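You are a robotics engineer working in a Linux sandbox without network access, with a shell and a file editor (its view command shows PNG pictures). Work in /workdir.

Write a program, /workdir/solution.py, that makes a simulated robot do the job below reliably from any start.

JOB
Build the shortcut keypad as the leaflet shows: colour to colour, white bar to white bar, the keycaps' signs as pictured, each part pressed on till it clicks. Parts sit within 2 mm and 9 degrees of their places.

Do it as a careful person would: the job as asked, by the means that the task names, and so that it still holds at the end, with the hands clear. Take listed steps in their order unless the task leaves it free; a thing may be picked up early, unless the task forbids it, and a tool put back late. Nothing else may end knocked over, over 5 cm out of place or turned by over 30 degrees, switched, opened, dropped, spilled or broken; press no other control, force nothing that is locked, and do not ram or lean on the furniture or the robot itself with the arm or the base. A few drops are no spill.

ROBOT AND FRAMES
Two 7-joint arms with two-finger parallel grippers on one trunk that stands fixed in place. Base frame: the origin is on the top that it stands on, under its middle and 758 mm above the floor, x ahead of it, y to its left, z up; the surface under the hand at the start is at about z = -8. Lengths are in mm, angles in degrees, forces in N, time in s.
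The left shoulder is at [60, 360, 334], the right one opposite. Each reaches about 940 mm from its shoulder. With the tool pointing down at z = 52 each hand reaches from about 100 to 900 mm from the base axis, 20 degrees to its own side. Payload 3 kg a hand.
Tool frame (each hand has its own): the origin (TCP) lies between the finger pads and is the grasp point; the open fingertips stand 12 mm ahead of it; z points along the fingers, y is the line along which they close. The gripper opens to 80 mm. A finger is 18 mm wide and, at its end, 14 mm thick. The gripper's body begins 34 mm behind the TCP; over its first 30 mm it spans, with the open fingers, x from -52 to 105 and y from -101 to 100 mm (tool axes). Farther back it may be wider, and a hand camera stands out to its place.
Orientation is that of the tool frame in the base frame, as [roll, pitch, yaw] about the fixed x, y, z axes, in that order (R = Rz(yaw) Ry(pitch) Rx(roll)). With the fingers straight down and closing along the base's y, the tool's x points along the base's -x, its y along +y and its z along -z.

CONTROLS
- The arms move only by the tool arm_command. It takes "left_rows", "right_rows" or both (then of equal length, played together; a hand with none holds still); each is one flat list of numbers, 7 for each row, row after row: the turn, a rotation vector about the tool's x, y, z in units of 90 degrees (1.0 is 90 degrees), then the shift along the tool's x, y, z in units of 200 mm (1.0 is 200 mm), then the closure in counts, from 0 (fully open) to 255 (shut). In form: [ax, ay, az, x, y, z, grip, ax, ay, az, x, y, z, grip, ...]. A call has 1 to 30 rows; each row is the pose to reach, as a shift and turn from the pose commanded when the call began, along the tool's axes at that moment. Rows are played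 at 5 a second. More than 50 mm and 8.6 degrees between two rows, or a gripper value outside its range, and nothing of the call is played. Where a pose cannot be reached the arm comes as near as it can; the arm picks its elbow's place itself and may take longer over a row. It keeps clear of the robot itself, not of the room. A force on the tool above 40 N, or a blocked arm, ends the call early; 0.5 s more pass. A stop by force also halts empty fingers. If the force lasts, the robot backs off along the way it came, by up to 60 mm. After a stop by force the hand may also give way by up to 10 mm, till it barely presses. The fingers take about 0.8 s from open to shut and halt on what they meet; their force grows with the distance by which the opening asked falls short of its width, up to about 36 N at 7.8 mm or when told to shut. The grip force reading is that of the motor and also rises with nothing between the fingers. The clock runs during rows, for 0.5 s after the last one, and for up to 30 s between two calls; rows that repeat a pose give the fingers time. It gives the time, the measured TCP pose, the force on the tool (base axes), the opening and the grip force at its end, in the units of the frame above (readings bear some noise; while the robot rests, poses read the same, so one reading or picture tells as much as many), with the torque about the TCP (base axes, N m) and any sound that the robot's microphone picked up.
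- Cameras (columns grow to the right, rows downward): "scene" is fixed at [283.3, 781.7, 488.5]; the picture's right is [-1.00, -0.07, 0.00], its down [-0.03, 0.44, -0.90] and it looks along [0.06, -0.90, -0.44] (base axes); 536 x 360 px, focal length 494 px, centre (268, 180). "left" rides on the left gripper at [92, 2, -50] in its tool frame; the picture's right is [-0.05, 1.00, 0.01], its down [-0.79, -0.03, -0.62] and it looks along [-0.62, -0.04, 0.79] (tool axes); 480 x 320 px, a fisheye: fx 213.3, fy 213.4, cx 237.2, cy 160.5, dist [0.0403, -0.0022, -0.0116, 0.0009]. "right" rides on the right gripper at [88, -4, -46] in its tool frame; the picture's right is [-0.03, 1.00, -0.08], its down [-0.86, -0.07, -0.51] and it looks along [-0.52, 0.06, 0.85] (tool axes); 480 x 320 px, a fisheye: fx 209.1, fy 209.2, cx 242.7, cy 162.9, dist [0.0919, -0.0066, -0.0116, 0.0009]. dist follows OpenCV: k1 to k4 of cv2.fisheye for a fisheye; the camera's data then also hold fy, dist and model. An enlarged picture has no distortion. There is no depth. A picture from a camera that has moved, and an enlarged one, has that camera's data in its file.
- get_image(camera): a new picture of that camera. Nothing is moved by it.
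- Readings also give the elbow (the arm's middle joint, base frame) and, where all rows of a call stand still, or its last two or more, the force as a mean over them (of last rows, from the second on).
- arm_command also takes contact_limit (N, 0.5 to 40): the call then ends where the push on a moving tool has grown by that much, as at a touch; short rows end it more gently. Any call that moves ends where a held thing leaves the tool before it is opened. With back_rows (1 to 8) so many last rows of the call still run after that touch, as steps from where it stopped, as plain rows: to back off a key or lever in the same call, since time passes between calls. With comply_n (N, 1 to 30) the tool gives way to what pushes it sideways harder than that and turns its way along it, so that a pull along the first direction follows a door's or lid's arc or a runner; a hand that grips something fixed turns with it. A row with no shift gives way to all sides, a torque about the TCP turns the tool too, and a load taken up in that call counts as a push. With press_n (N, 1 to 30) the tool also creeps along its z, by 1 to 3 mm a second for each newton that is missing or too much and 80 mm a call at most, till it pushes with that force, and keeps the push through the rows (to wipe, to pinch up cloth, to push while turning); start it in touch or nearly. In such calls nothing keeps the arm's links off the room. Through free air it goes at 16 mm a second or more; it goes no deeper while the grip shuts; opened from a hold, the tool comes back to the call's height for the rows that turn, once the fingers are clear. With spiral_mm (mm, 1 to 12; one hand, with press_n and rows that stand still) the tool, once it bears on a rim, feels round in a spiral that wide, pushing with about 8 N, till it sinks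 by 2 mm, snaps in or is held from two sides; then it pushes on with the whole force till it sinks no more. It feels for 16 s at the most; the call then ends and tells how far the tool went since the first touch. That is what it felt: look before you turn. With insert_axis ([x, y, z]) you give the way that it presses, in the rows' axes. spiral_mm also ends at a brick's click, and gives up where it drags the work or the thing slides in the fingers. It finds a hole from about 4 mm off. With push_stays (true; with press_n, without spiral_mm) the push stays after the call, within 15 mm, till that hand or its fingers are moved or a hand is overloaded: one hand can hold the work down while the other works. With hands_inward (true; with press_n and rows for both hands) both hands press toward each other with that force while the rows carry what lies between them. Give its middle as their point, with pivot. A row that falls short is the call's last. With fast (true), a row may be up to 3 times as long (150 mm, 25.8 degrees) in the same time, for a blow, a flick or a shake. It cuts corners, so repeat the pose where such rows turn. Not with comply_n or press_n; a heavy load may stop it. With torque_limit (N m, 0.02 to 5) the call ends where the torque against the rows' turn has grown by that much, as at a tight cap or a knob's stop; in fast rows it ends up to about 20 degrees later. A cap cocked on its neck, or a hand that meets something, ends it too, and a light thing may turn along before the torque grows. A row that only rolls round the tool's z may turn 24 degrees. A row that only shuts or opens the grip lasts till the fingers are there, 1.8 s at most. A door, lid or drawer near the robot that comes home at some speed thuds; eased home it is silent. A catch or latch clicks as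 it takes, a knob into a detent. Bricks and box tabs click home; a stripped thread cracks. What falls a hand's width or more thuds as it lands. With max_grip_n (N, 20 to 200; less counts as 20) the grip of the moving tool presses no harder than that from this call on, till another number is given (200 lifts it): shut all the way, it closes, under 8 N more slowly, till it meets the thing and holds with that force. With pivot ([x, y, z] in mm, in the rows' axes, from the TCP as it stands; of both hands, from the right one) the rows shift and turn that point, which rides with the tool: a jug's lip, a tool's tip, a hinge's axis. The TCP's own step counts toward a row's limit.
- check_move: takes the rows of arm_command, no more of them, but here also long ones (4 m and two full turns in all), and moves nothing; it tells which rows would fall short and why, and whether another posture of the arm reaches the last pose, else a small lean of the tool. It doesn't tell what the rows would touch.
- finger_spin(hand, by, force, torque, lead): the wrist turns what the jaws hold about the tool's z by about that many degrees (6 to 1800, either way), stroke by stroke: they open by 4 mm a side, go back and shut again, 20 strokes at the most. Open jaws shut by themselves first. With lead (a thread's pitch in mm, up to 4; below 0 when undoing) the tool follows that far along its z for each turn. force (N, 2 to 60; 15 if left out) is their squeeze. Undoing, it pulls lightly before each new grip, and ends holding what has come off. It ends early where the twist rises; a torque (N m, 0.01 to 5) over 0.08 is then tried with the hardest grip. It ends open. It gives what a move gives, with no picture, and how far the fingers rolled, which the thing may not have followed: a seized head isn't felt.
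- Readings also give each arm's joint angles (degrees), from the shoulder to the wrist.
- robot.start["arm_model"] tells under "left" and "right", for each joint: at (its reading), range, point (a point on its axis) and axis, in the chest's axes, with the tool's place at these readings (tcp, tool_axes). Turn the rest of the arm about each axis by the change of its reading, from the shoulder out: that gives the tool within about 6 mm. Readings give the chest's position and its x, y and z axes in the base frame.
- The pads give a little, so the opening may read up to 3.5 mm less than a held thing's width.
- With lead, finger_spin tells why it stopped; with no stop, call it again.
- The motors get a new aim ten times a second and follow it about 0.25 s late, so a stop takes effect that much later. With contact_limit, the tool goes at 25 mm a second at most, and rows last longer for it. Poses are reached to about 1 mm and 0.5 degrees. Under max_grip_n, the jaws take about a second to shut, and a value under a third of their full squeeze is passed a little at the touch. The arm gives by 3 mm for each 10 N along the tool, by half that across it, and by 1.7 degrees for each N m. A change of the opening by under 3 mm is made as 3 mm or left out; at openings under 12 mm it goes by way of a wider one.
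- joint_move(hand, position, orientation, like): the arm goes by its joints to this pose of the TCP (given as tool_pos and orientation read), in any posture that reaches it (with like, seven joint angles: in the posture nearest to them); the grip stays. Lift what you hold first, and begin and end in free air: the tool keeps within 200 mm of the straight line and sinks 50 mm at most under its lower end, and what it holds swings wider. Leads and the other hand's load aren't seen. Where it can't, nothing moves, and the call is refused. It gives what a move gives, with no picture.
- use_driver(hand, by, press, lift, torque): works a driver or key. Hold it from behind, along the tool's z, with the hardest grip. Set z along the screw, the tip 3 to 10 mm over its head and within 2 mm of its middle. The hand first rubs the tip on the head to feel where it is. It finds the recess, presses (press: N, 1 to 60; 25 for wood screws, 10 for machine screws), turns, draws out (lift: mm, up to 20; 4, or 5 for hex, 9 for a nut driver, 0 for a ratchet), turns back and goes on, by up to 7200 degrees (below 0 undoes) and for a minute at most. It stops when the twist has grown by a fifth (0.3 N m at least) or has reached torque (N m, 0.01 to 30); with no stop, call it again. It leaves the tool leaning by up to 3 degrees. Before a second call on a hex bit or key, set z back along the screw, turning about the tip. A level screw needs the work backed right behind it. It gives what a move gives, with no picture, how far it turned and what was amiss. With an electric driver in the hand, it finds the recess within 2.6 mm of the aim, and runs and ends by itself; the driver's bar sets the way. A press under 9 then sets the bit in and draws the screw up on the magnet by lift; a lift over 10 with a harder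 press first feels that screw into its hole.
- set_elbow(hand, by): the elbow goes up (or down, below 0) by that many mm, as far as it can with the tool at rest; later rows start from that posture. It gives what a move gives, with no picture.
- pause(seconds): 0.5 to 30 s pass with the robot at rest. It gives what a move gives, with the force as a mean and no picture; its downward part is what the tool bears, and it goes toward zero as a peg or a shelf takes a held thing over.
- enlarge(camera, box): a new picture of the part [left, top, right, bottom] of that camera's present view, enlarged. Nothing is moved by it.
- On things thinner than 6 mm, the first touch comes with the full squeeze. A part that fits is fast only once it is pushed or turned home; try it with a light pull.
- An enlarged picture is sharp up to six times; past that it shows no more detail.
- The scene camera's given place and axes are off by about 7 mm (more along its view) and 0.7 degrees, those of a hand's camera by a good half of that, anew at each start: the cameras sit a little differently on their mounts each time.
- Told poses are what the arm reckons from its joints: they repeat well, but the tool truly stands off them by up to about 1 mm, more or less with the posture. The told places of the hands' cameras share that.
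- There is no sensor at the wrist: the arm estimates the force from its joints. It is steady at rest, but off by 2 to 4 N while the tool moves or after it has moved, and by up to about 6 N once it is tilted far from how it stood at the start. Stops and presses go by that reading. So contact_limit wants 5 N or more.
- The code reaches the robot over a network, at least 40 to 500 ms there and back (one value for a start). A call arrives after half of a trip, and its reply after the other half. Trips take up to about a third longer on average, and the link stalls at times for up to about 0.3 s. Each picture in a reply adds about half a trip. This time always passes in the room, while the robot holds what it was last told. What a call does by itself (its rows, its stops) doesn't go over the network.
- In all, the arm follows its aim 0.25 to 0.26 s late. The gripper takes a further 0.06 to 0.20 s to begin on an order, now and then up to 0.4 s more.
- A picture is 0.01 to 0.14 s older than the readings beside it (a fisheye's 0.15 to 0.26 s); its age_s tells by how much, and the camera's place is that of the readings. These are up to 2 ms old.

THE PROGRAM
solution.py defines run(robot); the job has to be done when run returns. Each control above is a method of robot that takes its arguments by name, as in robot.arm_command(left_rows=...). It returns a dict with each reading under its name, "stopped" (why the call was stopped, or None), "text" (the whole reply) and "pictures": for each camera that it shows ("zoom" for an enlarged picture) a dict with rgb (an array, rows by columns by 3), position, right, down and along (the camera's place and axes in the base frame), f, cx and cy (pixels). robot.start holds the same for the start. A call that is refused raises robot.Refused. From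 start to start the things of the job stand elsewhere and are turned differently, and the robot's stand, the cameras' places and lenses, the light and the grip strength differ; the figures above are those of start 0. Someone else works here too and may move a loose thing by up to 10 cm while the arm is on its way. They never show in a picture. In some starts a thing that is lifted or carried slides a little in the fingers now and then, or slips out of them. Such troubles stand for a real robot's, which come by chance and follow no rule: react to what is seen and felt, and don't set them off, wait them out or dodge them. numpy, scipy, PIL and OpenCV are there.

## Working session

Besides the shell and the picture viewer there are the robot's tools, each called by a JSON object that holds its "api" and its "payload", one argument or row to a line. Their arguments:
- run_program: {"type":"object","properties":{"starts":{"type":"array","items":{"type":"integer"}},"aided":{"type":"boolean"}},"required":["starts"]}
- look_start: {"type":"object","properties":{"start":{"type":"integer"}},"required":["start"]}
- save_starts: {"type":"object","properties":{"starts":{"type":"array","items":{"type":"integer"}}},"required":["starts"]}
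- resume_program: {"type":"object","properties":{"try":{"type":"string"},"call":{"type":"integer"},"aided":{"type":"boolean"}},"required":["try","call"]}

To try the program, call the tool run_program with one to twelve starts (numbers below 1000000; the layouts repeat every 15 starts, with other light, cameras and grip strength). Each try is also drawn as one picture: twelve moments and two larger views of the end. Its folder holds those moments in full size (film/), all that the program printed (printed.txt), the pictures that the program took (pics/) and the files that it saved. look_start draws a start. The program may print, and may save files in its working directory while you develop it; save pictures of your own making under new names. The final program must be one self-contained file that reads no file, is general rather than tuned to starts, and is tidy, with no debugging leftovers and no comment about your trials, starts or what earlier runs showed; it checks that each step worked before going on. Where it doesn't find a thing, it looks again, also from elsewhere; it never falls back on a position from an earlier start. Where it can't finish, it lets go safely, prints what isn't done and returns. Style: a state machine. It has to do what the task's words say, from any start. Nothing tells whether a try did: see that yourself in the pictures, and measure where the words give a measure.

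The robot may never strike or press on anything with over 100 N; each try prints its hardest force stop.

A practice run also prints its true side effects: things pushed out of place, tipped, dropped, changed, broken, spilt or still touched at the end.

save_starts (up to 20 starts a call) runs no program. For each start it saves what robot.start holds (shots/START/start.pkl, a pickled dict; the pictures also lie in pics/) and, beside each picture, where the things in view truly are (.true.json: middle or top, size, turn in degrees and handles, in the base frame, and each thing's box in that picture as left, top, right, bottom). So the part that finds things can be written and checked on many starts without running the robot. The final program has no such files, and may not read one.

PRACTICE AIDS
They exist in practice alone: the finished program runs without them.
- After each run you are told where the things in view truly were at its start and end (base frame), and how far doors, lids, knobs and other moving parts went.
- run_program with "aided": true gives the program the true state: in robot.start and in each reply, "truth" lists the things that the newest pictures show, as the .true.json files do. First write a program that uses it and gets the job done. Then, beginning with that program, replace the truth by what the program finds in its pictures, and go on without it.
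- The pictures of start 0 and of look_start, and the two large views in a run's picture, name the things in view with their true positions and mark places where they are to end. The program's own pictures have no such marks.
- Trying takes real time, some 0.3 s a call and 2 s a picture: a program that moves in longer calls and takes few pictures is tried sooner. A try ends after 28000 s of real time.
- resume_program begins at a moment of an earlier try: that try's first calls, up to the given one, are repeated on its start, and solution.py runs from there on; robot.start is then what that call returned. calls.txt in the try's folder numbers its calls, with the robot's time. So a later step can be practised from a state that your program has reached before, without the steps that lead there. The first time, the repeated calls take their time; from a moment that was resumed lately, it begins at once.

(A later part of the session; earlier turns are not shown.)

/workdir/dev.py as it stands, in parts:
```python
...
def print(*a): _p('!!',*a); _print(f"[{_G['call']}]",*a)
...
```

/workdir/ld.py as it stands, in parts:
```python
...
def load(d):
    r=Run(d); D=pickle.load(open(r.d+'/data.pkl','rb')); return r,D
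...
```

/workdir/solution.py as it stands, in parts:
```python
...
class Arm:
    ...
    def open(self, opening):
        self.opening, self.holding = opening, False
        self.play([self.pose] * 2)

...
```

{"api": "run_program", "payload": {
  "starts": [206,209,210,211,212,213,214,215,216,217,218,219]
}}

```text
start 206: the program ran to its end; ended at 870 s after 713 calls; force stops 0; side effects: none; picture: runs/073_start206/film.png
truly, at the start (base frame, mm): keypad case middle [277.0, 193.0, 7.0], turned 136.0 degrees; red key switch middle [240.0, 36.0, 21.0], turned 97.0 degrees; red keycap middle [303.0, -61.0, 19.0], turned 131.0 degrees; green key switch middle [285.0, 6.0, 21.0], turned 76.0 degrees; green keycap middle [320.0, 21.0, 19.0], turned 177.0 degrees; yellow key switch middle [271.0, -73.0, 21.0], turned 164.0 degrees; yellow keycap middle [339.0, 59.0, 19.0], turned -133.0 degrees; blue key switch middle [367.0, -7.0, 21.0], turned -113.0 degrees; blue keycap middle [249.0, -12.0, 19.0], turned 107.0 degrees; orange key switch middle [269.0, -38.0, 21.0], turned -171.0 degrees; orange keycap middle [311.0, -23.0, 19.0], turned -81.0 degrees; purple key switch middle [269.0, 50.0, 21.0], turned -107.0 degrees; purple keycap middle [354.0, -52.0, 19.0], turned 173.0 degrees; volume knob middle [286.0, -119.0, 21.0], turned 135.0 degrees; volume knob middle [323.0, -98.0, 21.0], turned -3.0 degrees; display middle [363.0, -101.0, 21.0], turned 109.0 degrees
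truly, at the end (base frame, mm): keypad case middle [277.0, 192.0, 7.0], turned 136.0 degrees; red keycap middle [310.0, 155.0, 22.0], turned 46.0 degrees; green keycap middle [289.0, 176.0, 22.0], turned 136.0 degrees; yellow keycap middle [268.0, 196.0, 22.0], turned -44.0 degrees; blue key switch middle [337.0, 183.0, 13.0], turned 136.0 degrees; blue keycap middle [337.0, 183.0, 22.0], turned -44.0 degrees; orange keycap middle [316.0, 203.0, 22.0], turned 136.0 degrees; purple keycap middle [295.0, 224.0, 22.0], turned -134.0 degrees; volume knob middle [260.0, 245.0, 20.0], turned 151.0 degrees; volume knob middle [222.0, 207.0, 20.0], turned 8.0 degrees; display middle [262.0, 148.0, 12.0], turned 135.0 degrees; keypad leaflet middle [518.0, 143.0, 131.0], turned -80.0 degrees; keypad parts board middle [308.0, -30.0, 6.0], turned -74.0 degrees; laptop lid middle [237.0, 516.0, 7.0], turned to -0.0 degrees (shut 0.0, open 110.0)
truly, parts that move: laptop lid turns from 0 (shut) to 110 (open) degrees: -0 at the start, -0 to -0 on the way, -0 at the end
The keypad is built.

start 209: the program ran to its end; ended at 845 s after 712 calls; force stops 0; side effects: none; picture: runs/073_start209/film.png
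truly, at the start (base frame, mm): keypad case middle [187.0, 101.0, 11.0], turned -95.0 degrees; red key switch middle [200.0, -109.0, 26.0], turned 106.0 degrees; red keycap middle [293.0, -72.0, 24.0], turned 115.0 degrees; green key switch middle [182.0, -79.0, 26.0], turned -54.0 degrees; green keycap middle [244.0, -127.0, 24.0], turned -102.0 degrees; yellow key switch middle [192.0, -26.0, 26.0], turned 83.0 degrees; yellow keycap middle [286.0, -173.0, 24.0], turned -53.0 degrees; blue key switch middle [256.0, -81.0, 26.0], turned 135.0 degrees; blue keycap middle [298.0, -129.0, 24.0], turned 145.0 degrees; orange key switch middle [239.0, -46.0, 26.0], turned 5.0 degrees; orange keycap middle [312.0, -30.0, 24.0], turned -32.0 degrees; purple key switch middle [162.0, -175.0, 26.0], turned -89.0 degrees; purple keycap middle [229.0, -157.0, 24.0], turned 93.0 degrees; volume knob middle [153.0, -216.0, 27.0], turned 120.0 degrees; volume knob middle [203.0, -230.0, 27.0], turned -64.0 degrees; display middle [280.0, -220.0, 26.0], turned 84.0 degrees
truly, at the end (base frame, mm): keypad case middle [188.0, 103.0, 11.0], turned -96.0 degrees; red keycap middle [197.0, 156.0, 27.0], turned -6.0 degrees; green keycap middle [194.0, 125.0, 27.0], turned -95.0 degrees; yellow keycap middle [191.0, 93.0, 27.0], turned -96.0 degrees; blue keycap middle [156.0, 160.0, 27.0], turned -95.0 degrees; orange keycap middle [153.0, 129.0, 27.0], turned -96.0 degrees; purple keycap middle [149.0, 97.0, 27.0], turned 84.0 degrees; volume knob middle [212.0, 49.0, 25.0], turned 144.0 degrees; volume knob middle [155.0, 54.0, 25.0], turned -68.0 degrees; display middle [234.0, 121.0, 16.0], turned -95.0 degrees; keypad leaflet middle [463.0, -15.0, 133.0], turned -91.0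 degrees; keypad parts board middle [236.0, -126.0, 10.0], turned -97.0 degrees; laptop lid middle [257.0, 405.0, 11.0], turned to -0.0 degrees (shut 0.0, open 110.0)
truly, parts that move: laptop lid turns from 0 (shut) to 110 (open) degrees: -0 at the start, -0 to -0 on the way, -0 at the end
The keypad is built.

start 210: the program ran to its end; ended at 913 s after 752 calls; force stops 0; side effects: none; picture: runs/073_start210/film.png
truly, at the start (base frame, mm): keypad case middle [241.0, 143.0, 8.0], turned -107.0 degrees; red key switch middle [150.0, -74.0, 23.0], turned -109.0 degrees; red keycap middle [281.0, -14.0, 21.0], turned -119.0 degrees; green key switch middle [193.0, -131.0, 23.0], turned 162.0 degrees; green keycap middle [155.0, -26.0, 21.0], turned -110.0 degrees; yellow key switch middle [260.0, -55.0, 23.0], turned 73.0 degrees; yellow keycap middle [202.0, -90.0, 21.0], turned -6.0 degrees; blue key switch middle [132.0, -131.0, 23.0], turned 36.0 degrees; blue keycap middle [236.0, -111.0, 21.0], turned -83.0 degrees; orange key switch middle [168.0, 9.0, 23.0], turned 7.0 degrees; orange keycap middle [206.0, -48.0, 21.0], turned -53.0 degrees; purple key switch middle [223.0, -13.0, 23.0], turned 19.0 degrees; purple keycap middle [251.0, -152.0, 21.0], turned -170.0 degrees; volume knob middle [132.0, -166.0, 23.0], turned 83.0 degrees; volume knob middle [176.0, -199.0, 23.0], turned -13.0 degrees; display middle [242.0, -206.0, 22.0], turned 84.0 degrees
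truly, at the end (base frame, mm): keypad case middle [242.0, 145.0, 8.0], turned -107.0 degrees; red keycap middle [261.0, 194.0, 24.0], turned -107.0 degrees; green keycap middle [252.0, 164.0, 24.0], turned -107.0 degrees; yellow keycap middle [243.0, 134.0, 24.0], turned 73.0 degrees; orange keycap middle [213.0, 176.0, 24.0], turned -17.0 degrees; purple keycap middle [203.0, 146.0, 24.0], turned -107.0 degrees; volume knob middle [255.0, 86.0, 22.0], turned 96.0 degrees; volume knob middle [201.0, 103.0, 22.0], turned 0.0 degrees; display middle [290.0, 152.0, 13.0], turned -107.0 degrees; keypad parts board middle [195.0, -103.0, 6.0], turned -103.0 degrees; keypad leaflet middle [568.0, -15.0, 118.0], turned -109.0 degrees; laptop lid middle [394.0, 395.0, 7.0], turned to -0.0 degrees (shut 0.0, open 110.0); laptop middle [394.0, 395.0, -2.0], turned -100.0 degrees
truly, parts that move: laptop lid turns from 0 (shut) to 110 (open) degrees: -0 at the start, -0 to -0 on the way, -0 at the end
The keypad is built.

start 211: the program ran to its end; ended at 1206 s after 763 calls; force stops 0; side effects: none; picture: runs/073_start211/film.png
truly, at the start (base frame, mm): keypad case middle [321.0, -156.0, 6.0], turned 20.0 degrees; red key switch middle [341.0, -360.0, 21.0], turned 16.0 degrees; red keycap middle [395.0, -362.0, 19.0], turned -97.0 degrees; green key switch middle [354.0, -411.0, 21.0], turned -8.0 degrees; green keycap middle [343.0, -321.0, 19.0], turned 154.0 degrees; yellow key switch middle [385.0, -315.0, 21.0], turned 143.0 degrees; yellow keycap middle [332.0, -452.0, 19.0], turned 9.0 degrees; blue key switch middle [415.0, -388.0, 21.0], turned 40.0 degrees; blue keycap middle [432.0, -417.0, 19.0], turned 1.0 degrees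; orange key switch middle [382.0, -431.0, 21.0], turned 39.0 degrees; orange keycap middle [289.0, -376.0, 19.0], turned -13.0 degrees; purple key switch middle [285.0, -345.0, 21.0], turned 8.0 degrees; purple keycap middle [319.0, -399.0, 19.0], turned -16.0 degrees; volume knob middle [316.0, -510.0, 21.0], turned 77.0 degrees; volume knob middle [394.0, -488.0, 21.0], turned 37.0 degrees; display middle [432.0, -472.0, 21.0], turned 107.0 degrees
truly, at the end (base frame, mm): keypad case middle [319.0, -159.0, 6.0], turned 21.0 degrees; red key switch middle [269.0, -174.0, 13.0], turned 21.0 degrees; red keycap middle [269.0, -174.0, 22.0], turned 21.0 degrees; green key switch middle [298.0, -163.0, 13.0], turned 21.0 degrees; green keycap middle [298.0, -163.0, 22.0], turned 21.0 degrees; yellow key switch middle [326.0, -152.0, 13.0], turned 21.0 degrees; yellow keycap middle [326.0, -152.0, 22.0], turned 21.0 degrees; blue key switch middle [283.0, -211.0, 13.0], turned 21.0 degrees; blue keycap middle [283.0, -211.0, 22.0], turned -159.0 degrees; orange key switch middle [312.0, -200.0, 13.0], turned 21.0 degrees; orange keycap middle [312.0, -200.0, 22.0], turned -159.0 degrees; purple key switch middle [341.0, -189.0, 13.0], turned 21.0 degrees; purple keycap middle [341.0, -189.0, 22.0], turned 21.0 degrees; volume knob middle [376.0, -166.0, 20.0], turned 126.0 degrees; volume knob middle [356.0, -114.0, 20.0], turned 122.0 degrees; display middle [284.0, -126.0, 11.0], turned 21.0 degrees
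The keypad is built.

start 212: the program ran to its end; ended at 741 s after 649 calls; force stops 0; side effects: none; picture: runs/073_start212/film.png
truly, at the start (base frame, mm): keypad case middle [318.0, 139.0, 8.0], turned 113.0 degrees; red key switch middle [266.0, -127.0, 23.0], turned 80.0 degrees; red keycap middle [347.0, -78.0, 21.0], turned -24.0 degrees; green key switch middle [348.0, -38.0, 23.0], turned 23.0 degrees; yellow key switch middle [285.0, 1.0, 23.0], turned 1.0 degrees; yellow keycap middle [288.0, -159.0, 21.0], turned -83.0 degrees; orange key switch middle [348.0, 5.0, 23.0], turned -41.0 degrees; purple key switch middle [285.0, -50.0, 23.0], turned -157.0 degrees; purple keycap middle [297.0, -94.0, 21.0], turned 147.0 degrees; volume knob middle [325.0, -134.0, 23.0], turned -13.0 degrees; volume knob middle [231.0, -161.0, 23.0], turned -87.0 degrees; display middle [332.0, -177.0, 22.0], turned 86.0 degrees; pencil middle [586.0, -281.0, 69.0], turned 79.0 degrees; pencil middle [587.0, -315.0, 69.0], turned -101.0 degrees; pen pot middle [587.0, -298.0, 41.0], turned -94.0 degrees; keypad leaflet middle [588.0, 61.0, 118.0], turned -90.0 degrees
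truly, at the end (base frame, mm): keypad case middle [374.0, 155.0, 8.0], turned 116.0 degrees; red key switch middle [393.0, 108.0, 14.0], turned 116.0 degrees; red keycap middle [393.0, 108.0, 24.0], turned 27.0 degrees; green key switch middle [380.0, 135.0, 14.0], turned 116.0 degrees; yellow key switch middle [366.0, 162.0, 14.0], turned 116.0 degrees; yellow keycap middle [366.0, 162.0, 24.0], turned -64.0 degrees; orange key switch middle [415.0, 153.0, 14.0], turned 116.0 degrees; purple key switch middle [402.0, 180.0, 14.0], turned 116.0 degrees; purple keycap middle [402.0, 180.0, 24.0], turned -154.0 degrees; volume knob middle [375.0, 212.0, 22.0], turned 133.0 degrees; volume knob middle [326.0, 187.0, 22.0], turned -90.0 degrees; display middle [345.0, 118.0, 13.0], turned 116.0 degrees; keypad leaflet middle [588.0, 61.0, 118.0], turned -90.0 degrees; eraser middle [580.0, 351.0, 3.0], turned -91.0 degrees; laptop lid middle [354.0, 450.0, 8.0], turned to -0.0 degrees (shut 0.0, open 110.0); laptop middle [354.0, 450.0, -1.0], turned -90.0 degrees
truly, parts that move: laptop lid turns from 0 (shut) to 110 (open) degrees: -0 at the start, -0 to -0 on the way, -0 at the end; wide desk drawer slides from 0 (shut) to 340 (open) mm: 0 at the start, 0 to 0 on the way, 0 at the end; notebook cover turns from 0 (shut) to 170 (open) degrees: -0 at the start, -0 to -0 on the way, -0 at the end; wide desk drawer key turns from 0 (shut) to 90 (open) degrees: -0 at the start, -0 to -0 on the way, -0 at the end
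Setback in calibrate: the case was seen from too few sides
The keypad is built.

start 213: the program ran to its end; ended at 982 s after 853 calls; force stops 0; side effects: none; picture: runs/073_start213/film.png
truly, at the start (base frame, mm): keypad case middle [260.0, -185.0, 9.0], turned 100.0 degrees; red key switch middle [308.0, -315.0, 24.0], turned 5.0 degrees; red keycap middle [418.0, -397.0, 22.0], turned -143.0 degrees; green key switch middle [371.0, -310.0, 24.0], turned 130.0 degrees; green keycap middle [451.0, -413.0, 22.0], turned -77.0 degrees; yellow key switch middle [335.0, -412.0, 24.0], turned -157.0 degrees; yellow keycap middle [430.0, -291.0, 22.0], turned 135.0 degrees; blue key switch middle [325.0, -372.0, 24.0], turned -46.0 degrees; blue keycap middle [385.0, -433.0, 22.0], turned 132.0 degrees; orange key switch middle [332.0, -442.0, 24.0], turned 86.0 degrees; orange keycap middle [370.0, -344.0, 22.0], turned 88.0 degrees; purple key switch middle [434.0, -343.0, 24.0], turned -159.0 degrees; purple keycap middle [379.0, -376.0, 22.0], turned 100.0 degrees; volume knob middle [339.0, -476.0, 24.0], turned -39.0 degrees; volume knob middle [405.0, -480.0, 24.0], turned -166.0 degrees; display middle [447.0, -469.0, 23.0], turned 100.0 degrees
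truly, at the end (base frame, mm): keypad case middle [260.0, -186.0, 9.0], turned 98.0 degrees; red key switch middle [264.0, -239.0, 15.0], turned 99.0 degrees; red keycap middle [264.0, -239.0, 25.0], turned 9.0 degrees; green key switch middle [259.0, -208.0, 15.0], turned 98.0 degrees; green keycap middle [259.0, -208.0, 25.0], turned 99.0 degrees; yellow key switch middle [255.0, -177.0, 15.0], turned 98.0 degrees; yellow keycap middle [255.0, -177.0, 25.0], turned -82.0 degrees; blue key switch middle [304.0, -233.0, 15.0], turned 98.0 degrees; blue keycap middle [304.0, -233.0, 25.0], turned 98.0 degrees; orange key switch middle [300.0, -202.0, 15.0], turned 98.0 degrees; orange keycap middle [300.0, -202.0, 25.0], turned 98.0 degrees; purple key switch middle [295.0, -171.0, 15.0], turned 98.0 degrees; purple keycap middle [295.0, -171.0, 25.0], turned 98.0 degrees; volume knob middle [279.0, -131.0, 23.0], turned 29.0 degrees; volume knob middle [224.0, -140.0, 23.0], turned -96.0 degrees; display middle [220.0, -214.0, 14.0], turned 99.0 degrees
The keypad is built.

start 214: the program ran to its end; ended at 798 s after 618 calls; force stops 0; side effects: none; picture: runs/073_start214/film.png
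truly, at the start (base frame, mm): keypad case middle [246.0, 77.0, 16.0], turned -30.0 degrees; red key switch middle [337.0, -120.0, 30.0], turned 122.0 degrees; red keycap middle [229.0, -126.0, 28.0], turned -67.0 degrees; green key switch middle [242.0, -164.0, 30.0], turned -176.0 degrees; green keycap middle [241.0, -203.0, 28.0], turned -124.0 degrees; yellow key switch middle [279.0, -119.0, 30.0], turned -158.0 degrees; yellow keycap middle [322.0, -154.0, 28.0], turned 65.0 degrees; blue key switch middle [322.0, -210.0, 30.0], turned -85.0 degrees; blue keycap middle [269.0, -72.0, 28.0], turned 61.0 degrees; orange key switch middle [336.0, -86.0, 30.0], turned 22.0 degrees; orange keycap middle [273.0, -157.0, 28.0], turned -115.0 degrees; purple key switch middle [274.0, -213.0, 30.0], turned 179.0 degrees; purple keycap middle [226.0, -74.0, 28.0], turned -91.0 degrees; volume knob middle [218.0, -259.0, 31.0], turned 32.0 degrees; volume knob middle [301.0, -244.0, 31.0], turned 48.0 degrees; display middle [346.0, -249.0, 30.0], turned 92.0 degrees
truly, at the end (base frame, mm): keypad case middle [246.0, 79.0, 16.0], turned -30.0 degrees; red key switch middle [203.0, 109.0, 22.0], turned -30.0 degrees; red keycap middle [203.0, 109.0, 31.0], turned -120.0 degrees; green key switch middle [229.0, 93.0, 22.0], turned -30.0 degrees; green keycap middle [229.0, 93.0, 31.0], turned -30.0 degrees; yellow key switch middle [256.0, 78.0, 22.0], turned -30.0 degrees; yellow keycap middle [256.0, 78.0, 31.0], turned -31.0 degrees; blue key switch middle [182.0, 74.0, 22.0], turned -30.0 degrees; blue keycap middle [182.0, 74.0, 31.0], turned -30.0 degrees; orange key switch middle [209.0, 58.0, 22.0], turned -30.0 degrees; orange keycap middle [209.0, 58.0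, 31.0], turned -30.0 degrees; purple key switch middle [236.0, 43.0, 22.0], turned -30.0 degrees; purple keycap middle [236.0, 43.0, 31.0], turned -30.0 degrees; volume knob middle [276.0, 31.0, 30.0], turned 61.0 degrees; volume knob middle [304.0, 79.0, 30.0], turned 78.0 degrees; display middle [249.0, 127.0, 21.0], turned -30.0 degrees
The keypad is built.

start 215: the program ran to its end; ended at 821 s after 701 calls; force stops 0; side effects: none; picture: runs/073_start215/film.png
truly, at the start (base frame, mm): keypad case middle [258.0, 177.0, 14.0], turned -107.0 degrees; red key switch middle [238.0, -47.0, 29.0], turned 45.0 degrees; red keycap middle [341.0, -20.0, 27.0], turned 15.0 degrees; green key switch middle [244.0, -79.0, 29.0], turned 34.0 degrees; green keycap middle [310.0, -42.0, 27.0], turned -118.0 degrees; yellow key switch middle [311.0, 5.0, 29.0], turned 115.0 degrees; yellow keycap middle [350.0, -102.0, 27.0], turned -172.0 degrees; blue key switch middle [271.0, 63.0, 29.0], turned 57.0 degrees; blue keycap middle [297.0, -94.0, 27.0], turned -96.0 degrees; orange key switch middle [321.0, 41.0, 29.0], turned -139.0 degrees; orange keycap middle [347.0, -69.0, 27.0], turned 94.0 degrees; purple key switch middle [247.0, 0.0, 29.0], turned 152.0 degrees; purple keycap middle [370.0, 26.0, 27.0], turned 126.0 degrees; volume knob middle [227.0, -144.0, 29.0], turned 171.0 degrees; volume knob middle [286.0, -136.0, 29.0], turned -16.0 degrees; display middle [318.0, -156.0, 29.0], turned 76.0 degrees
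truly, at the end (base frame, mm): keypad case middle [258.0, 177.0, 14.0], turned -107.0 degrees; red key switch middle [277.0, 227.0, 20.0], turned -107.0 degrees; red keycap middle [277.0, 227.0, 30.0], turned 73.0 degrees; green key switch middle [268.0, 197.0, 20.0], turned -107.0 degrees; green keycap middle [268.0, 197.0, 30.0], turned -107.0 degrees; yellow key switch middle [259.0, 166.0, 20.0], turned -107.0 degrees; yellow keycap middle [259.0, 166.0, 30.0], turned -107.0 degrees; blue key switch middle [237.0, 239.0, 20.0], turned -107.0 degrees; blue keycap middle [237.0, 239.0, 30.0], turned -107.0 degrees; orange key switch middle [228.0, 208.0, 20.0], turned -107.0 degrees; orange keycap middle [228.0, 208.0, 30.0], turned -107.0 degrees; purple key switch middle [219.0, 178.0, 20.0], turned -107.0 degrees; purple keycap middle [219.0, 178.0, 30.0], turned -106.0 degrees; volume knob middle [271.0, 119.0, 28.0], turned -85.0 degrees; volume knob middle [217.0, 135.0, 28.0], turned 58.0 degrees; display middle [307.0, 185.0, 19.0], turned -107.0 degrees
Setback in approach: the orange keycap is not where it was
Setback in align: the orange keycap touches too early
The keypad is built.

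start 216: the program ran to its end; ended at 793 s after 616 calls; force stops 0; side effects: none; picture: runs/073_start216/film.png
truly, at the start (base frame, mm): keypad case middle [278.0, 112.0, 10.0], turned -169.0 degrees; red key switch middle [207.0, -164.0, 24.0], turned 147.0 degrees; red keycap middle [289.0, -127.0, 22.0], turned 156.0 degrees; green key switch middle [238.0, -135.0, 24.0], turned -64.0 degrees; green keycap middle [264.0, -181.0, 22.0], turned 44.0 degrees; yellow key switch middle [204.0, -96.0, 24.0], turned 79.0 degrees; yellow keycap middle [312.0, -205.0, 22.0], turned 29.0 degrees; blue key switch middle [258.0, -93.0, 24.0], turned 157.0 degrees; blue keycap middle [306.0, -171.0, 22.0], turned -61.0 degrees; orange key switch middle [207.0, -223.0, 24.0], turned 145.0 degrees; orange keycap middle [263.0, -227.0, 22.0], turned 95.0 degrees; purple key switch middle [202.0, -132.0, 24.0], turned 29.0 degrees; purple keycap middle [288.0, -73.0, 22.0], turned 102.0 degrees; volume knob middle [201.0, -257.0, 24.0], turned -30.0 degrees; volume knob middle [269.0, -259.0, 24.0], turned -159.0 degrees; display middle [319.0, -252.0, 24.0], turned 104.0 degrees
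truly, at the end (base frame, mm): keypad case middle [278.0, 114.0, 10.0], turned -169.0 degrees; red keycap middle [328.0, 120.0, 25.0], turned -79.0 degrees; green key switch middle [299.0, 115.0, 16.0], turned -169.0 degrees; green keycap middle [299.0, 115.0, 25.0], turned -169.0 degrees; yellow keycap middle [269.0, 109.0, 25.0], turned 11.0 degrees; blue key switch middle [320.0, 159.0, 16.0], turned -169.0 degrees; blue keycap middle [320.0, 159.0, 25.0], turned 11.0 degrees; orange keycap middle [291.0, 153.0, 25.0], turned -169.0 degrees; purple keycap middle [262.0, 148.0, 25.0], turned 101.0 degrees; volume knob middle [224.0, 131.0, 23.0], turned 11.0 degrees; volume knob middle [235.0, 78.0, 23.0], turned -147.0 degrees; display middle [306.0, 77.0, 15.0], turned -169.0 degrees; keypad leaflet middle [520.0, -28.0, 125.0], turned -91.0 degrees; laptop lid middle [313.0, 381.0, 10.0], turned to -0.0 degrees (shut 0.0, open 110.0); laptop middle [313.0, 381.0, 0.0], turned -87.0 degrees; keypad parts board middle [254.0, -174.0, 8.0], turned -91.0 degrees
truly, parts that move: laptop lid turns from 0 (shut) to 110 (open) degrees: -0 at the start, -0 to -0 on the way, -0 at the end
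The keypad is built.

start 217: the program ran to its end; ended at 735 s after 660 calls; force stops 2, the hardest at 48 N; side effects: none; picture: runs/073_start217/film.png
truly, at the start (base frame, mm): keypad case middle [237.0, 97.0, 14.0], turned -164.0 degrees; red key switch middle [325.0, -141.0, 29.0], turned 19.0 degrees; red keycap middle [306.0, -51.0, 27.0], turned -160.0 degrees; green key switch middle [187.0, -86.0, 29.0], turned 179.0 degrees; green keycap middle [267.0, -27.0, 27.0], turned 56.0 degrees; yellow key switch middle [271.0, -149.0, 29.0], turned 28.0 degrees; yellow keycap middle [238.0, -58.0, 27.0], turned 161.0 degrees; blue key switch middle [219.0, -169.0, 29.0], turned 103.0 degrees; blue keycap middle [198.0, -127.0, 27.0], turned 10.0 degrees; orange key switch middle [295.0, -106.0, 29.0], turned 35.0 degrees; orange keycap middle [175.0, -25.0, 27.0], turned 11.0 degrees; purple key switch middle [230.0, -23.0, 29.0], turned 45.0 degrees; purple keycap middle [255.0, -118.0, 27.0], turned -92.0 degrees; volume knob middle [215.0, -208.0, 29.0], turned -33.0 degrees; volume knob middle [262.0, -191.0, 29.0], turned -165.0 degrees; display middle [307.0, -188.0, 28.0], turned 104.0 degrees
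truly, at the end (base frame, mm): keypad case middle [237.0, 97.0, 14.0], turned -165.0 degrees; red key switch middle [288.0, 107.0, 20.0], turned -165.0 degrees; red keycap middle [288.0, 107.0, 30.0], turned -75.0 degrees; green keycap middle [258.0, 99.0, 30.0], turned -164.0 degrees; yellow keycap middle [229.0, 91.0, 30.0], turned -164.0 degrees; blue keycap middle [277.0, 146.0, 30.0], turned -165.0 degrees; orange keycap middle [247.0, 138.0, 30.0], turned -75.0 degrees; purple keycap middle [218.0, 130.0, 30.0], turned -74.0 degrees; volume knob middle [181.0, 110.0, 28.0], turned -23.0 degrees; volume knob middle [196.0, 56.0, 28.0], turned -148.0 degrees; display middle [269.0, 62.0, 19.0], turned -165.0 degrees; keypad leaflet middle [515.0, 50.0, 137.0], turned -83.0 degrees; keypad parts board middle [249.0, -113.0, 13.0], turned -78.0 degrees
The keypad is built.

start 218: the program ran to its end; ended at 795 s after 640 calls; force stops 0; side effects: none; picture: runs/073_start218/film.png
truly, at the start (base frame, mm): keypad case middle [333.0, 96.0, 8.0], turned 19.0 degrees; red key switch middle [216.0, -218.0, 23.0], turned -14.0 degrees; red keycap middle [315.0, -116.0, 21.0], turned -61.0 degrees; green key switch middle [247.0, -200.0, 23.0], turned 131.0 degrees; green keycap middle [220.0, -168.0, 21.0], turned 148.0 degrees; yellow key switch middle [278.0, -130.0, 23.0], turned -50.0 degrees; yellow keycap middle [255.0, -245.0, 21.0], turned 22.0 degrees; blue key switch middle [245.0, -49.0, 23.0], turned 166.0 degrees; blue keycap middle [318.0, -155.0, 21.0], turned -47.0 degrees; orange key switch middle [265.0, -97.0, 23.0], turned -34.0 degrees; orange keycap middle [237.0, -80.0, 21.0], turned 86.0 degrees; purple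 key switch middle [311.0, -76.0, 23.0], turned 21.0 degrees; purple keycap middle [224.0, -133.0, 21.0], turned -41.0 degrees; volume knob middle [356.0, -82.0, 23.0], turned -59.0 degrees; volume knob middle [329.0, -196.0, 23.0], turned -121.0 degrees; display middle [305.0, -244.0, 23.0], turned 76.0 degrees
truly, at the end (base frame, mm): 
Setback in approach: the blue keycap is not where it was
The keypad is built.

start 219: the program ran to its end; ended at 932 s after 770 calls; force stops 0; side effects: none; picture: runs/073_start219/film.png
truly, at the start (base frame, mm): keypad case middle [212.0, 258.0, 7.0], turned -162.0 degrees; red key switch middle [296.0, 113.0, 22.0], turned -158.0 degrees; red keycap middle [292.0, -15.0, 20.0], turned 76.0 degrees; green key switch middle [247.0, 81.0, 22.0], turned -86.0 degrees; green keycap middle [238.0, 111.0, 20.0], turned -167.0 degrees; yellow key switch middle [235.0, -31.0, 22.0], turned -134.0 degrees; yellow keycap middle [304.0, 27.0, 20.0], turned 106.0 degrees; blue key switch middle [174.0, 13.0, 22.0], turned -176.0 degrees; blue keycap middle [249.0, -72.0, 20.0], turned 11.0 degrees; orange key switch middle [247.0, 30.0, 22.0], turned 43.0 degrees; orange keycap middle [196.0, 115.0, 20.0], turned 155.0 degrees; purple key switch middle [301.0, 63.0, 22.0], turned 82.0 degrees; purple keycap middle [181.0, -19.0, 20.0], turned 23.0 degrees; volume knob middle [190.0, -49.0, 22.0], turned -128.0 degrees; volume knob middle [186.0, 79.0, 22.0], turned -169.0 degrees; display middle [293.0, -63.0, 22.0], turned 92.0 degrees
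truly, at the end (base frame, mm): keypad case middle [233.0, 234.0, 7.0], turned -147.0 degrees; red key switch middle [280.0, 260.0, 13.0], turned -147.0 degrees; red keycap middle [280.0, 260.0, 23.0], turned 123.0 degrees; green key switch middle [253.0, 243.0, 13.0], turned -147.0 degrees; green keycap middle [253.0, 243.0, 23.0], turned -147.0 degrees; yellow keycap middle [227.0, 225.0, 23.0], turned -146.0 degrees; blue keycap middle [257.0, 295.0, 23.0], turned 33.0 degrees; orange key switch middle [231.0, 277.0, 13.0], turned -147.0 degrees; orange keycap middle [231.0, 277.0, 23.0], turned -147.0 degrees; purple key switch middle [204.0, 260.0, 13.0], turned -147.0 degrees; purple keycap middle [204.0, 260.0, 23.0], turned 34.0 degrees; volume knob middle [174.0, 228.0, 21.0], turned -125.0 degrees; volume knob middle [206.0, 180.0, 21.0], turned -106.0 degrees; display middle [276.0, 209.0, 12.0], turned -147.0 degrees; keypad parts board middle [235.0, 24.0, 5.0], turned -88.0 degrees; keypad leaflet middle [582.0, 120.0, 131.0], turned -85.0 degrees
Setback in check: the case is not where it was
The keypad is built.
```

View /workdir/runs/073_start218/film.png

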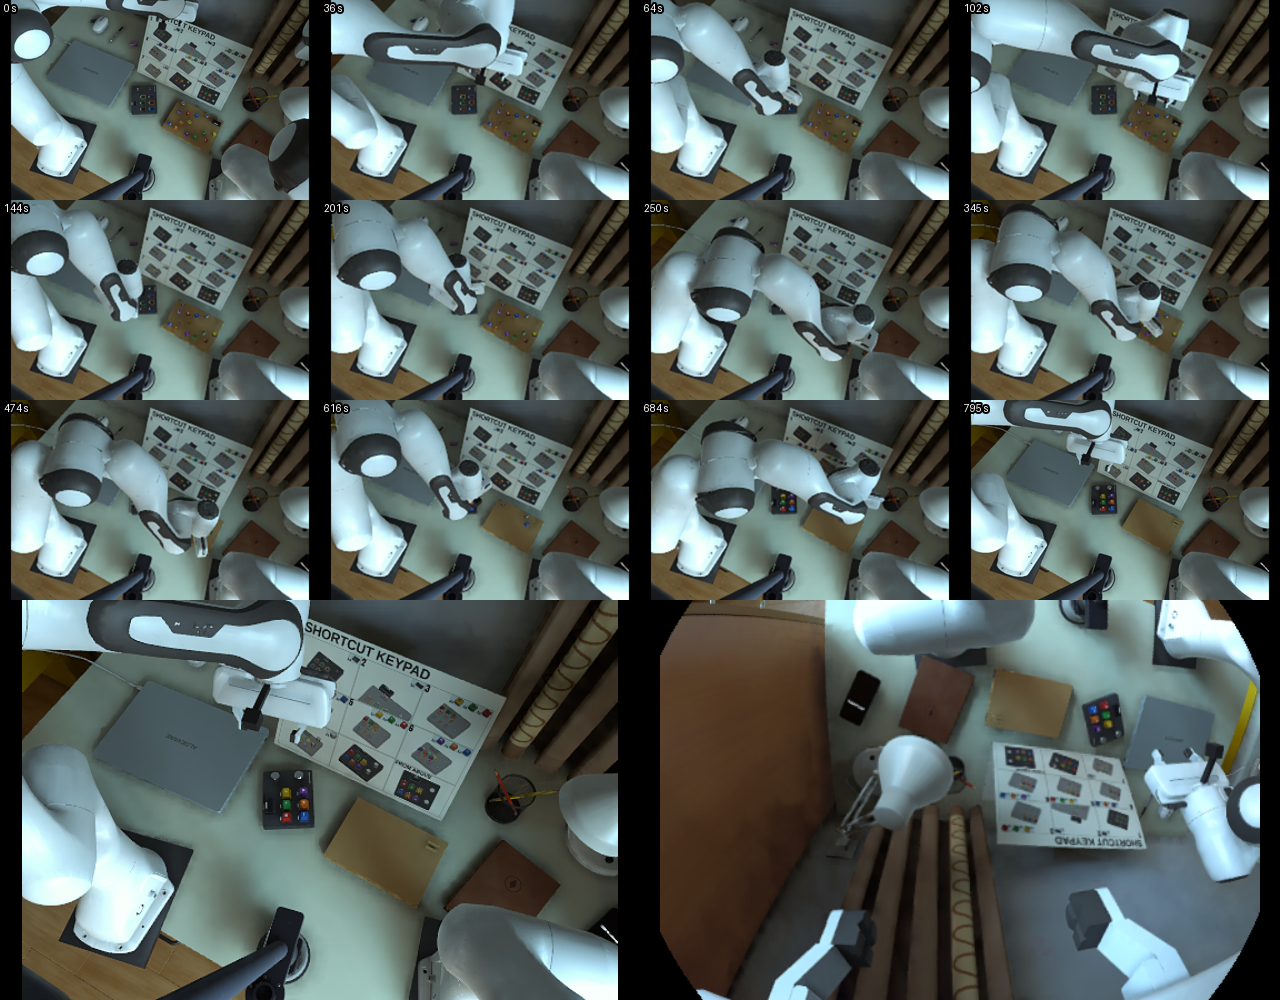

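```bash
cd /workdir && for s in 210 212 218; do ls runs/073_start$s; ls runs/073_start$s/film; ls runs/073_start$s/pics | tail -6; done
```

```text
calls.txt
film
film.png
pics
printed.txt
solution.py
00_0s.png
01_43s.png
02_79s.png
03_120s.png
04_168s.png
05_236s.png
06_292s.png
07_407s.png
08_563s.png
09_697s.png
10_814s.png
11_913s.png
781_zoom.json
781_zoom.png
797_zoom.json
797_zoom.png
798_zoom.json
798_zoom.png
calls.txt
film
film.png
pics
printed.txt
solution.py
00_0s.png
01_22s.png
02_66s.png
03_96s.png
04_143s.png
05_181s.png
06_255s.png
07_317s.png
08_436s.png
09_539s.png
10_703s.png
11_741s.png
676_zoom.json
676_zoom.png
692_zoom.json
692_zoom.png
693_zoom.json
693_zoom.png
calls.txt
film
film.png
pics
printed.txt
solution.py
00_0s.png
01_36s.png
02_64s.png
03_102s.png
04_144s.png
05_201s.png
06_250s.png
07_345s.png
08_474s.png
09_616s.png
10_684s.png
11_795s.png
676_zoom.json
676_zoom.png
688_zoom.json
688_zoom.png
689_zoom.json
689_zoom.png
```

```bash
cd /workdir && cat > t80.py <<'E'
import sys,glob,cv2,numpy as np
run=sys.argv[1]; ids=sys.argv[2:]
ims=[]
for s in ids:
    fs=sorted(glob.glob(f'runs/{run}_start{s}/pics/*_zoom.png'),key=lambda f:int(f.split('/')[-1].split('_')[0]))
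    im=cv2.imread(fs[-2]); h,w=im.shape[:2]; k=min(520/w,420/h)
    im=cv2.resize(im,None,fx=k,fy=k,interpolation=cv2.INTER_AREA)
    im=(255*(im/255.)**0.75).astype(np.uint8)
    c=np.zeros((420,520,3),np.uint8); c[:im.shape[0],:im.shape[1]]=im[:420,:520]
    cv2.putText(c,s,(5,22),0,0.8,(0,255,255),2); ims.append(c)
while len(ims)%3: ims.append(np.zeros((420,520,3),np.uint8))
cv2.imwrite('v/a.png',np.vstack([np.hstack(ims[i:i+3]) for i in range(0,len(ims),3)]))
E
python t80.py 073 206 209 210 211 212 213 214 215 216 217 218 219; for s in 206 209 210 211 212 213 214 215 216 217 218 219; do echo $s $(grep -c -i snap runs/073_start$s/calls.txt); done; head -5 runs/073_start218/calls.txt
```

```text
206 0
209 0
210 0
211 0
212 0
213 0
214 0
215 0
216 0
217 0
218 0
219 0
1 3.0 s arm_command
2 5.6 s joint_move
3 6.7 s arm_command
4 8.9 s arm_command
5 11.5 s joint_move
```

View /workdir/v/a.png

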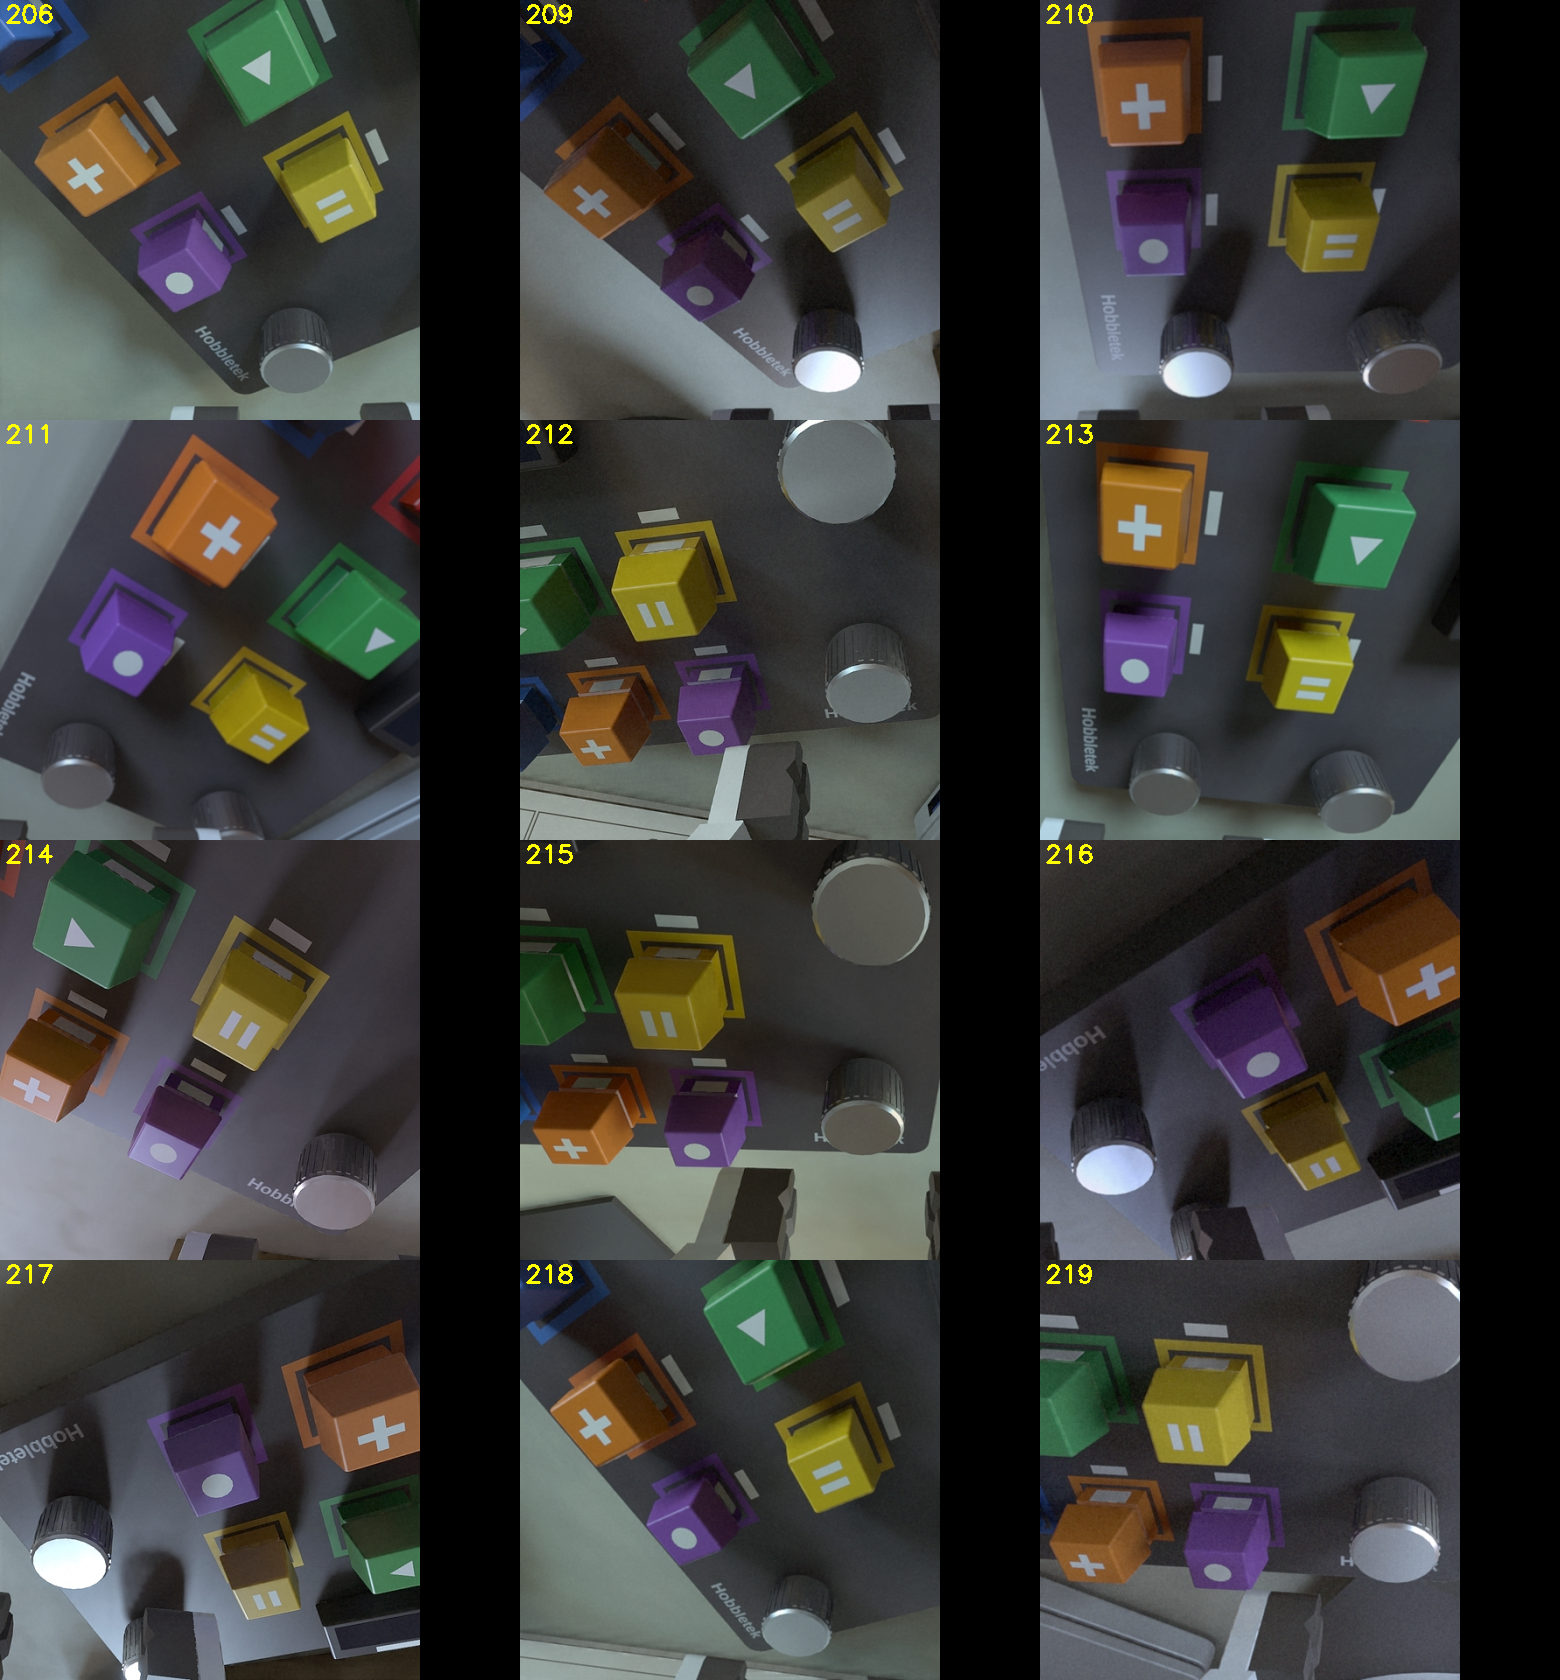

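```bash
cd /workdir && cp solution.py solution_final.py && md5sum solution.py runs/073_start218/solution.py && for s in 210 212 218; do tail -1 runs/073_start$s/calls.txt; done && cat > probe.py <<'E'
def run(robot):
    seen = {}
    for camera in ("left", "right", "scene"):
        for thing in robot.get_image(camera=camera).get("truth", []):
            if any(word in thing["name"] for word in ("key", "knob", "display")):
                seen[thing["name"], tuple(round(v) for v in thing.get("middle", ()))] = {k: v for k, v in thing.items() if k in ("middle", "turn", "turned", "yaw", "tilt")}
    for (name, _), thing in sorted(seen.items()):
        print(name, thing)
E
python - <<'E'
import json,glob
f=sorted(glob.glob('/workdir/shots/0/pics/*.true.json'))[0]
d=json.load(open(f)); print(type(d), (d if isinstance(d,list) else list(d.items()))[:2])
E
```

```text
2b6dd5fd7951bbba55e313d76c6bd64d  solution.py
2b6dd5fd7951bbba55e313d76c6bd64d  runs/073_start218/solution.py
752 913.0 s arm_command
649 741.2 s joint_move
640 795.3 s arm_command
<class 'dict'> [('time_s', 0.0), ('things', [{'name': 'keypad case', 'centre': [241.0, 143.0, 8.0], 'size': [147.0, 121.0, 32.0], 'yaw': -107.0, 'tilt': 0, 'foot_top_z': [-8.0, 24.0], 'box': [170, -86, 280, -60]}, {'name': 'red key switch', 'centre': [150.0, -74.0, 23.0], 'size': [15.0, 15.0, 15.0], 'yaw': -109.0, 'tilt': 0, 'foot_top_z': [15.0, 30.0]}, {'name': 'red keycap', 'centre': [281.0, -14.0, 21.0], 'size': [18.0, 18.0, 11.0], 'yaw': -119.0, 'tilt': 0, 'foot_top_z': [15.0, 26.0], 'box': [126, -77, 147, -60]}, {'name': 'green key switch', 'centre': [193.0, -131.0, 23.0], 'size': [15.0, 15.0, 15.0], 'yaw': 162.0, 'tilt': 0, 'foot_top_z': [15.0, 30.0]}, {'name': 'green keycap', 'centre': [155.0, -26.0, 21.0], 'size': [18.0, 18.0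, 11.0], 'yaw': -110.0, 'tilt': 0, 'foot_top_z': [15.0, 26.0]}, {'name': 'yellow key switch', 'centre': [260.0, -55.0, 23.0], 'size': [15.0, 15.0, 15.0], 'yaw': 73.0, 'tilt': 0, 'foot_top_z': [15.0, 30.0]}, {'name': 'yellow keycap', 'centre': [202.0, -90.0, 21.0], 'size': [18.0, 18.0, 11.0], 'yaw': -6.0, 'tilt': 0, 'foot_top_z': [15.0, 26.0]}, {'name': 'blue key switch', 'centre': [132.0, -131.0, 23.0], 'size': [15.0, 15.0, 15.0], 'yaw': 36.0, 'tilt': 0, 'foot_top_z': [15.0, 30.0]}, {'name': 'blue keycap', 'centre': [236.0, -111.0, 21.0], 'size': [18.0, 18.0, 11.0], 'yaw': -83.0, 'tilt': 0, 'foot_top_z': [15.0, 26.0]}, {'name': 'orange key switch', 'centre': [168.0, 9.0, 23.0], 'size': [15.0, 15.0, 15.0], 'yaw': 7.0, 'tilt': 0, 'foot_top_z': [15.0, 30.0]}, {'name': 'orange keycap', 'centre': [206.0, -48.0, 21.0], 'size': [18.0, 18.0, 11.0], 'yaw': -53.0, 'tilt': 0, 'foot_top_z': [15.0, 26.0]}, {'name': 'purple key switch', 'centre': [223.0, -13.0, 23.0], 'size': [15.0, 15.0, 15.0], 'yaw': 19.0, 'tilt': 0, 'foot_top_z': [15.0, 30.0]}, {'name': 'purple keycap', 'centre': [251.0, -152.0, 21.0], 'size': [18.0, 18.0, 11.0], 'yaw': -170.0, 'tilt': 0, 'foot_top_z': [15.0, 26.0]}, {'name': 'volume knob', 'centre': [132.0, -166.0, 23.0], 'size': [21.0, 21.0, 16.0], 'yaw': 83.0, 'tilt': 0, 'foot_top_z': [15.0, 31.0]}, {'name': 'volume knob', 'centre': [176.0, -199.0, 23.0], 'size': [21.0, 21.0, 16.0], 'yaw': -13.0, 'tilt': 0, 'foot_top_z': [15.0, 31.0]}, {'name': 'display', 'centre': [242.0, -206.0, 22.0], 'size': [41.0, 20.0, 15.0], 'yaw': 84.0, 'tilt': 0, 'foot_top_z': [15.0, 30.0]}])]
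```

```bash
cd /workdir && cat > probe.py <<'E'
def run(robot):
    seen = set()
    for camera in ("left", "right", "scene"):
        truth = robot.get_image(camera=camera).get("truth", [])
        for thing in truth["things"] if isinstance(truth, dict) else truth:
            if any(word in thing["name"] for word in ("keypad case", "keycap", "key switch", "knob", "display")):
                seen.add(f"{thing['name']} {thing.get('centre')} yaw {thing.get('yaw')} tilt {thing.get('tilt')}")
    print("\n".join(sorted(seen)))
E
cp probe.py solution.py; grep -n truth dev.py x15.py | head -5
```

```text
x15.py:31:        if r.get('truth'): _D['truth']=r['truth']
x15.py:38:    c=[t for t in _D.get('truth',[]) if t['name'].replace('key switch','switch').replace('volume ','')==thing.name]
```

{"api": "resume_program", "payload": {
  "try": "073_start218",
  "call": 640,
  "aided": true
}}

```text
start 218: the program ran to its end; ended at 796 s after 3 calls; force stops 0; side effects: none; picture: runs/074_start218/film.png
truly, at the start (base frame, mm): keypad case middle [333.0, 96.0, 8.0], turned 19.0 degrees; red key switch middle [216.0, -218.0, 23.0], turned -14.0 degrees; red keycap middle [315.0, -116.0, 21.0], turned -61.0 degrees; green key switch middle [247.0, -200.0, 23.0], turned 131.0 degrees; green keycap middle [220.0, -168.0, 21.0], turned 148.0 degrees; yellow key switch middle [278.0, -130.0, 23.0], turned -50.0 degrees; yellow keycap middle [255.0, -245.0, 21.0], turned 22.0 degrees; blue key switch middle [245.0, -49.0, 23.0], turned 166.0 degrees; blue keycap middle [318.0, -155.0, 21.0], turned -47.0 degrees; orange key switch middle [265.0, -97.0, 23.0], turned -34.0 degrees; orange keycap middle [237.0, -80.0, 21.0], turned 86.0 degrees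; purple key switch middle [311.0, -76.0, 23.0], turned 21.0 degrees; purple keycap middle [224.0, -133.0, 21.0], turned -41.0 degrees; volume knob middle [356.0, -82.0, 23.0], turned -59.0 degrees; volume knob middle [329.0, -196.0, 23.0], turned -121.0 degrees; display middle [305.0, -244.0, 23.0], turned 76.0 degrees
truly, at the end (base frame, mm): 
blue key switch [296.0, 46.0, 14.0] yaw 19.0 tilt 0
blue keycap [296.0, 46.0, 24.0] yaw -161.0 tilt 0
display [300.0, 129.0, 13.0] yaw 19.0 tilt 0
green key switch [312.0, 93.0, 14.0] yaw 19.0 tilt 0
green keycap [312.0, 93.0, 24.0] yaw 19.0 tilt 0
keypad case [333.0, 96.0, 8.0] yaw 19.0 tilt 0
orange key switch [325.0, 55.0, 14.0] yaw 19.0 tilt 0
orange keycap [325.0, 55.0, 24.0] yaw 109.0 tilt 0
purple key switch [353.0, 65.0, 14.0] yaw 19.0 tilt 0
purple keycap [353.0, 65.0, 24.0] yaw 19.0 tilt 0
red key switch [283.0, 83.0, 14.0] yaw 19.0 tilt 0
red keycap [283.0, 83.0, 24.0] yaw -161.0 tilt 0
volume knob [371.0, 139.0, 22.0] yaw -133.0 tilt 0
volume knob [389.0, 87.0, 22.0] yaw -70.0 tilt 0
yellow key switch [340.0, 103.0, 14.0] yaw 19.0 tilt 0
yellow keycap [340.0, 103.0, 24.0] yaw 19.0 tilt 0
```

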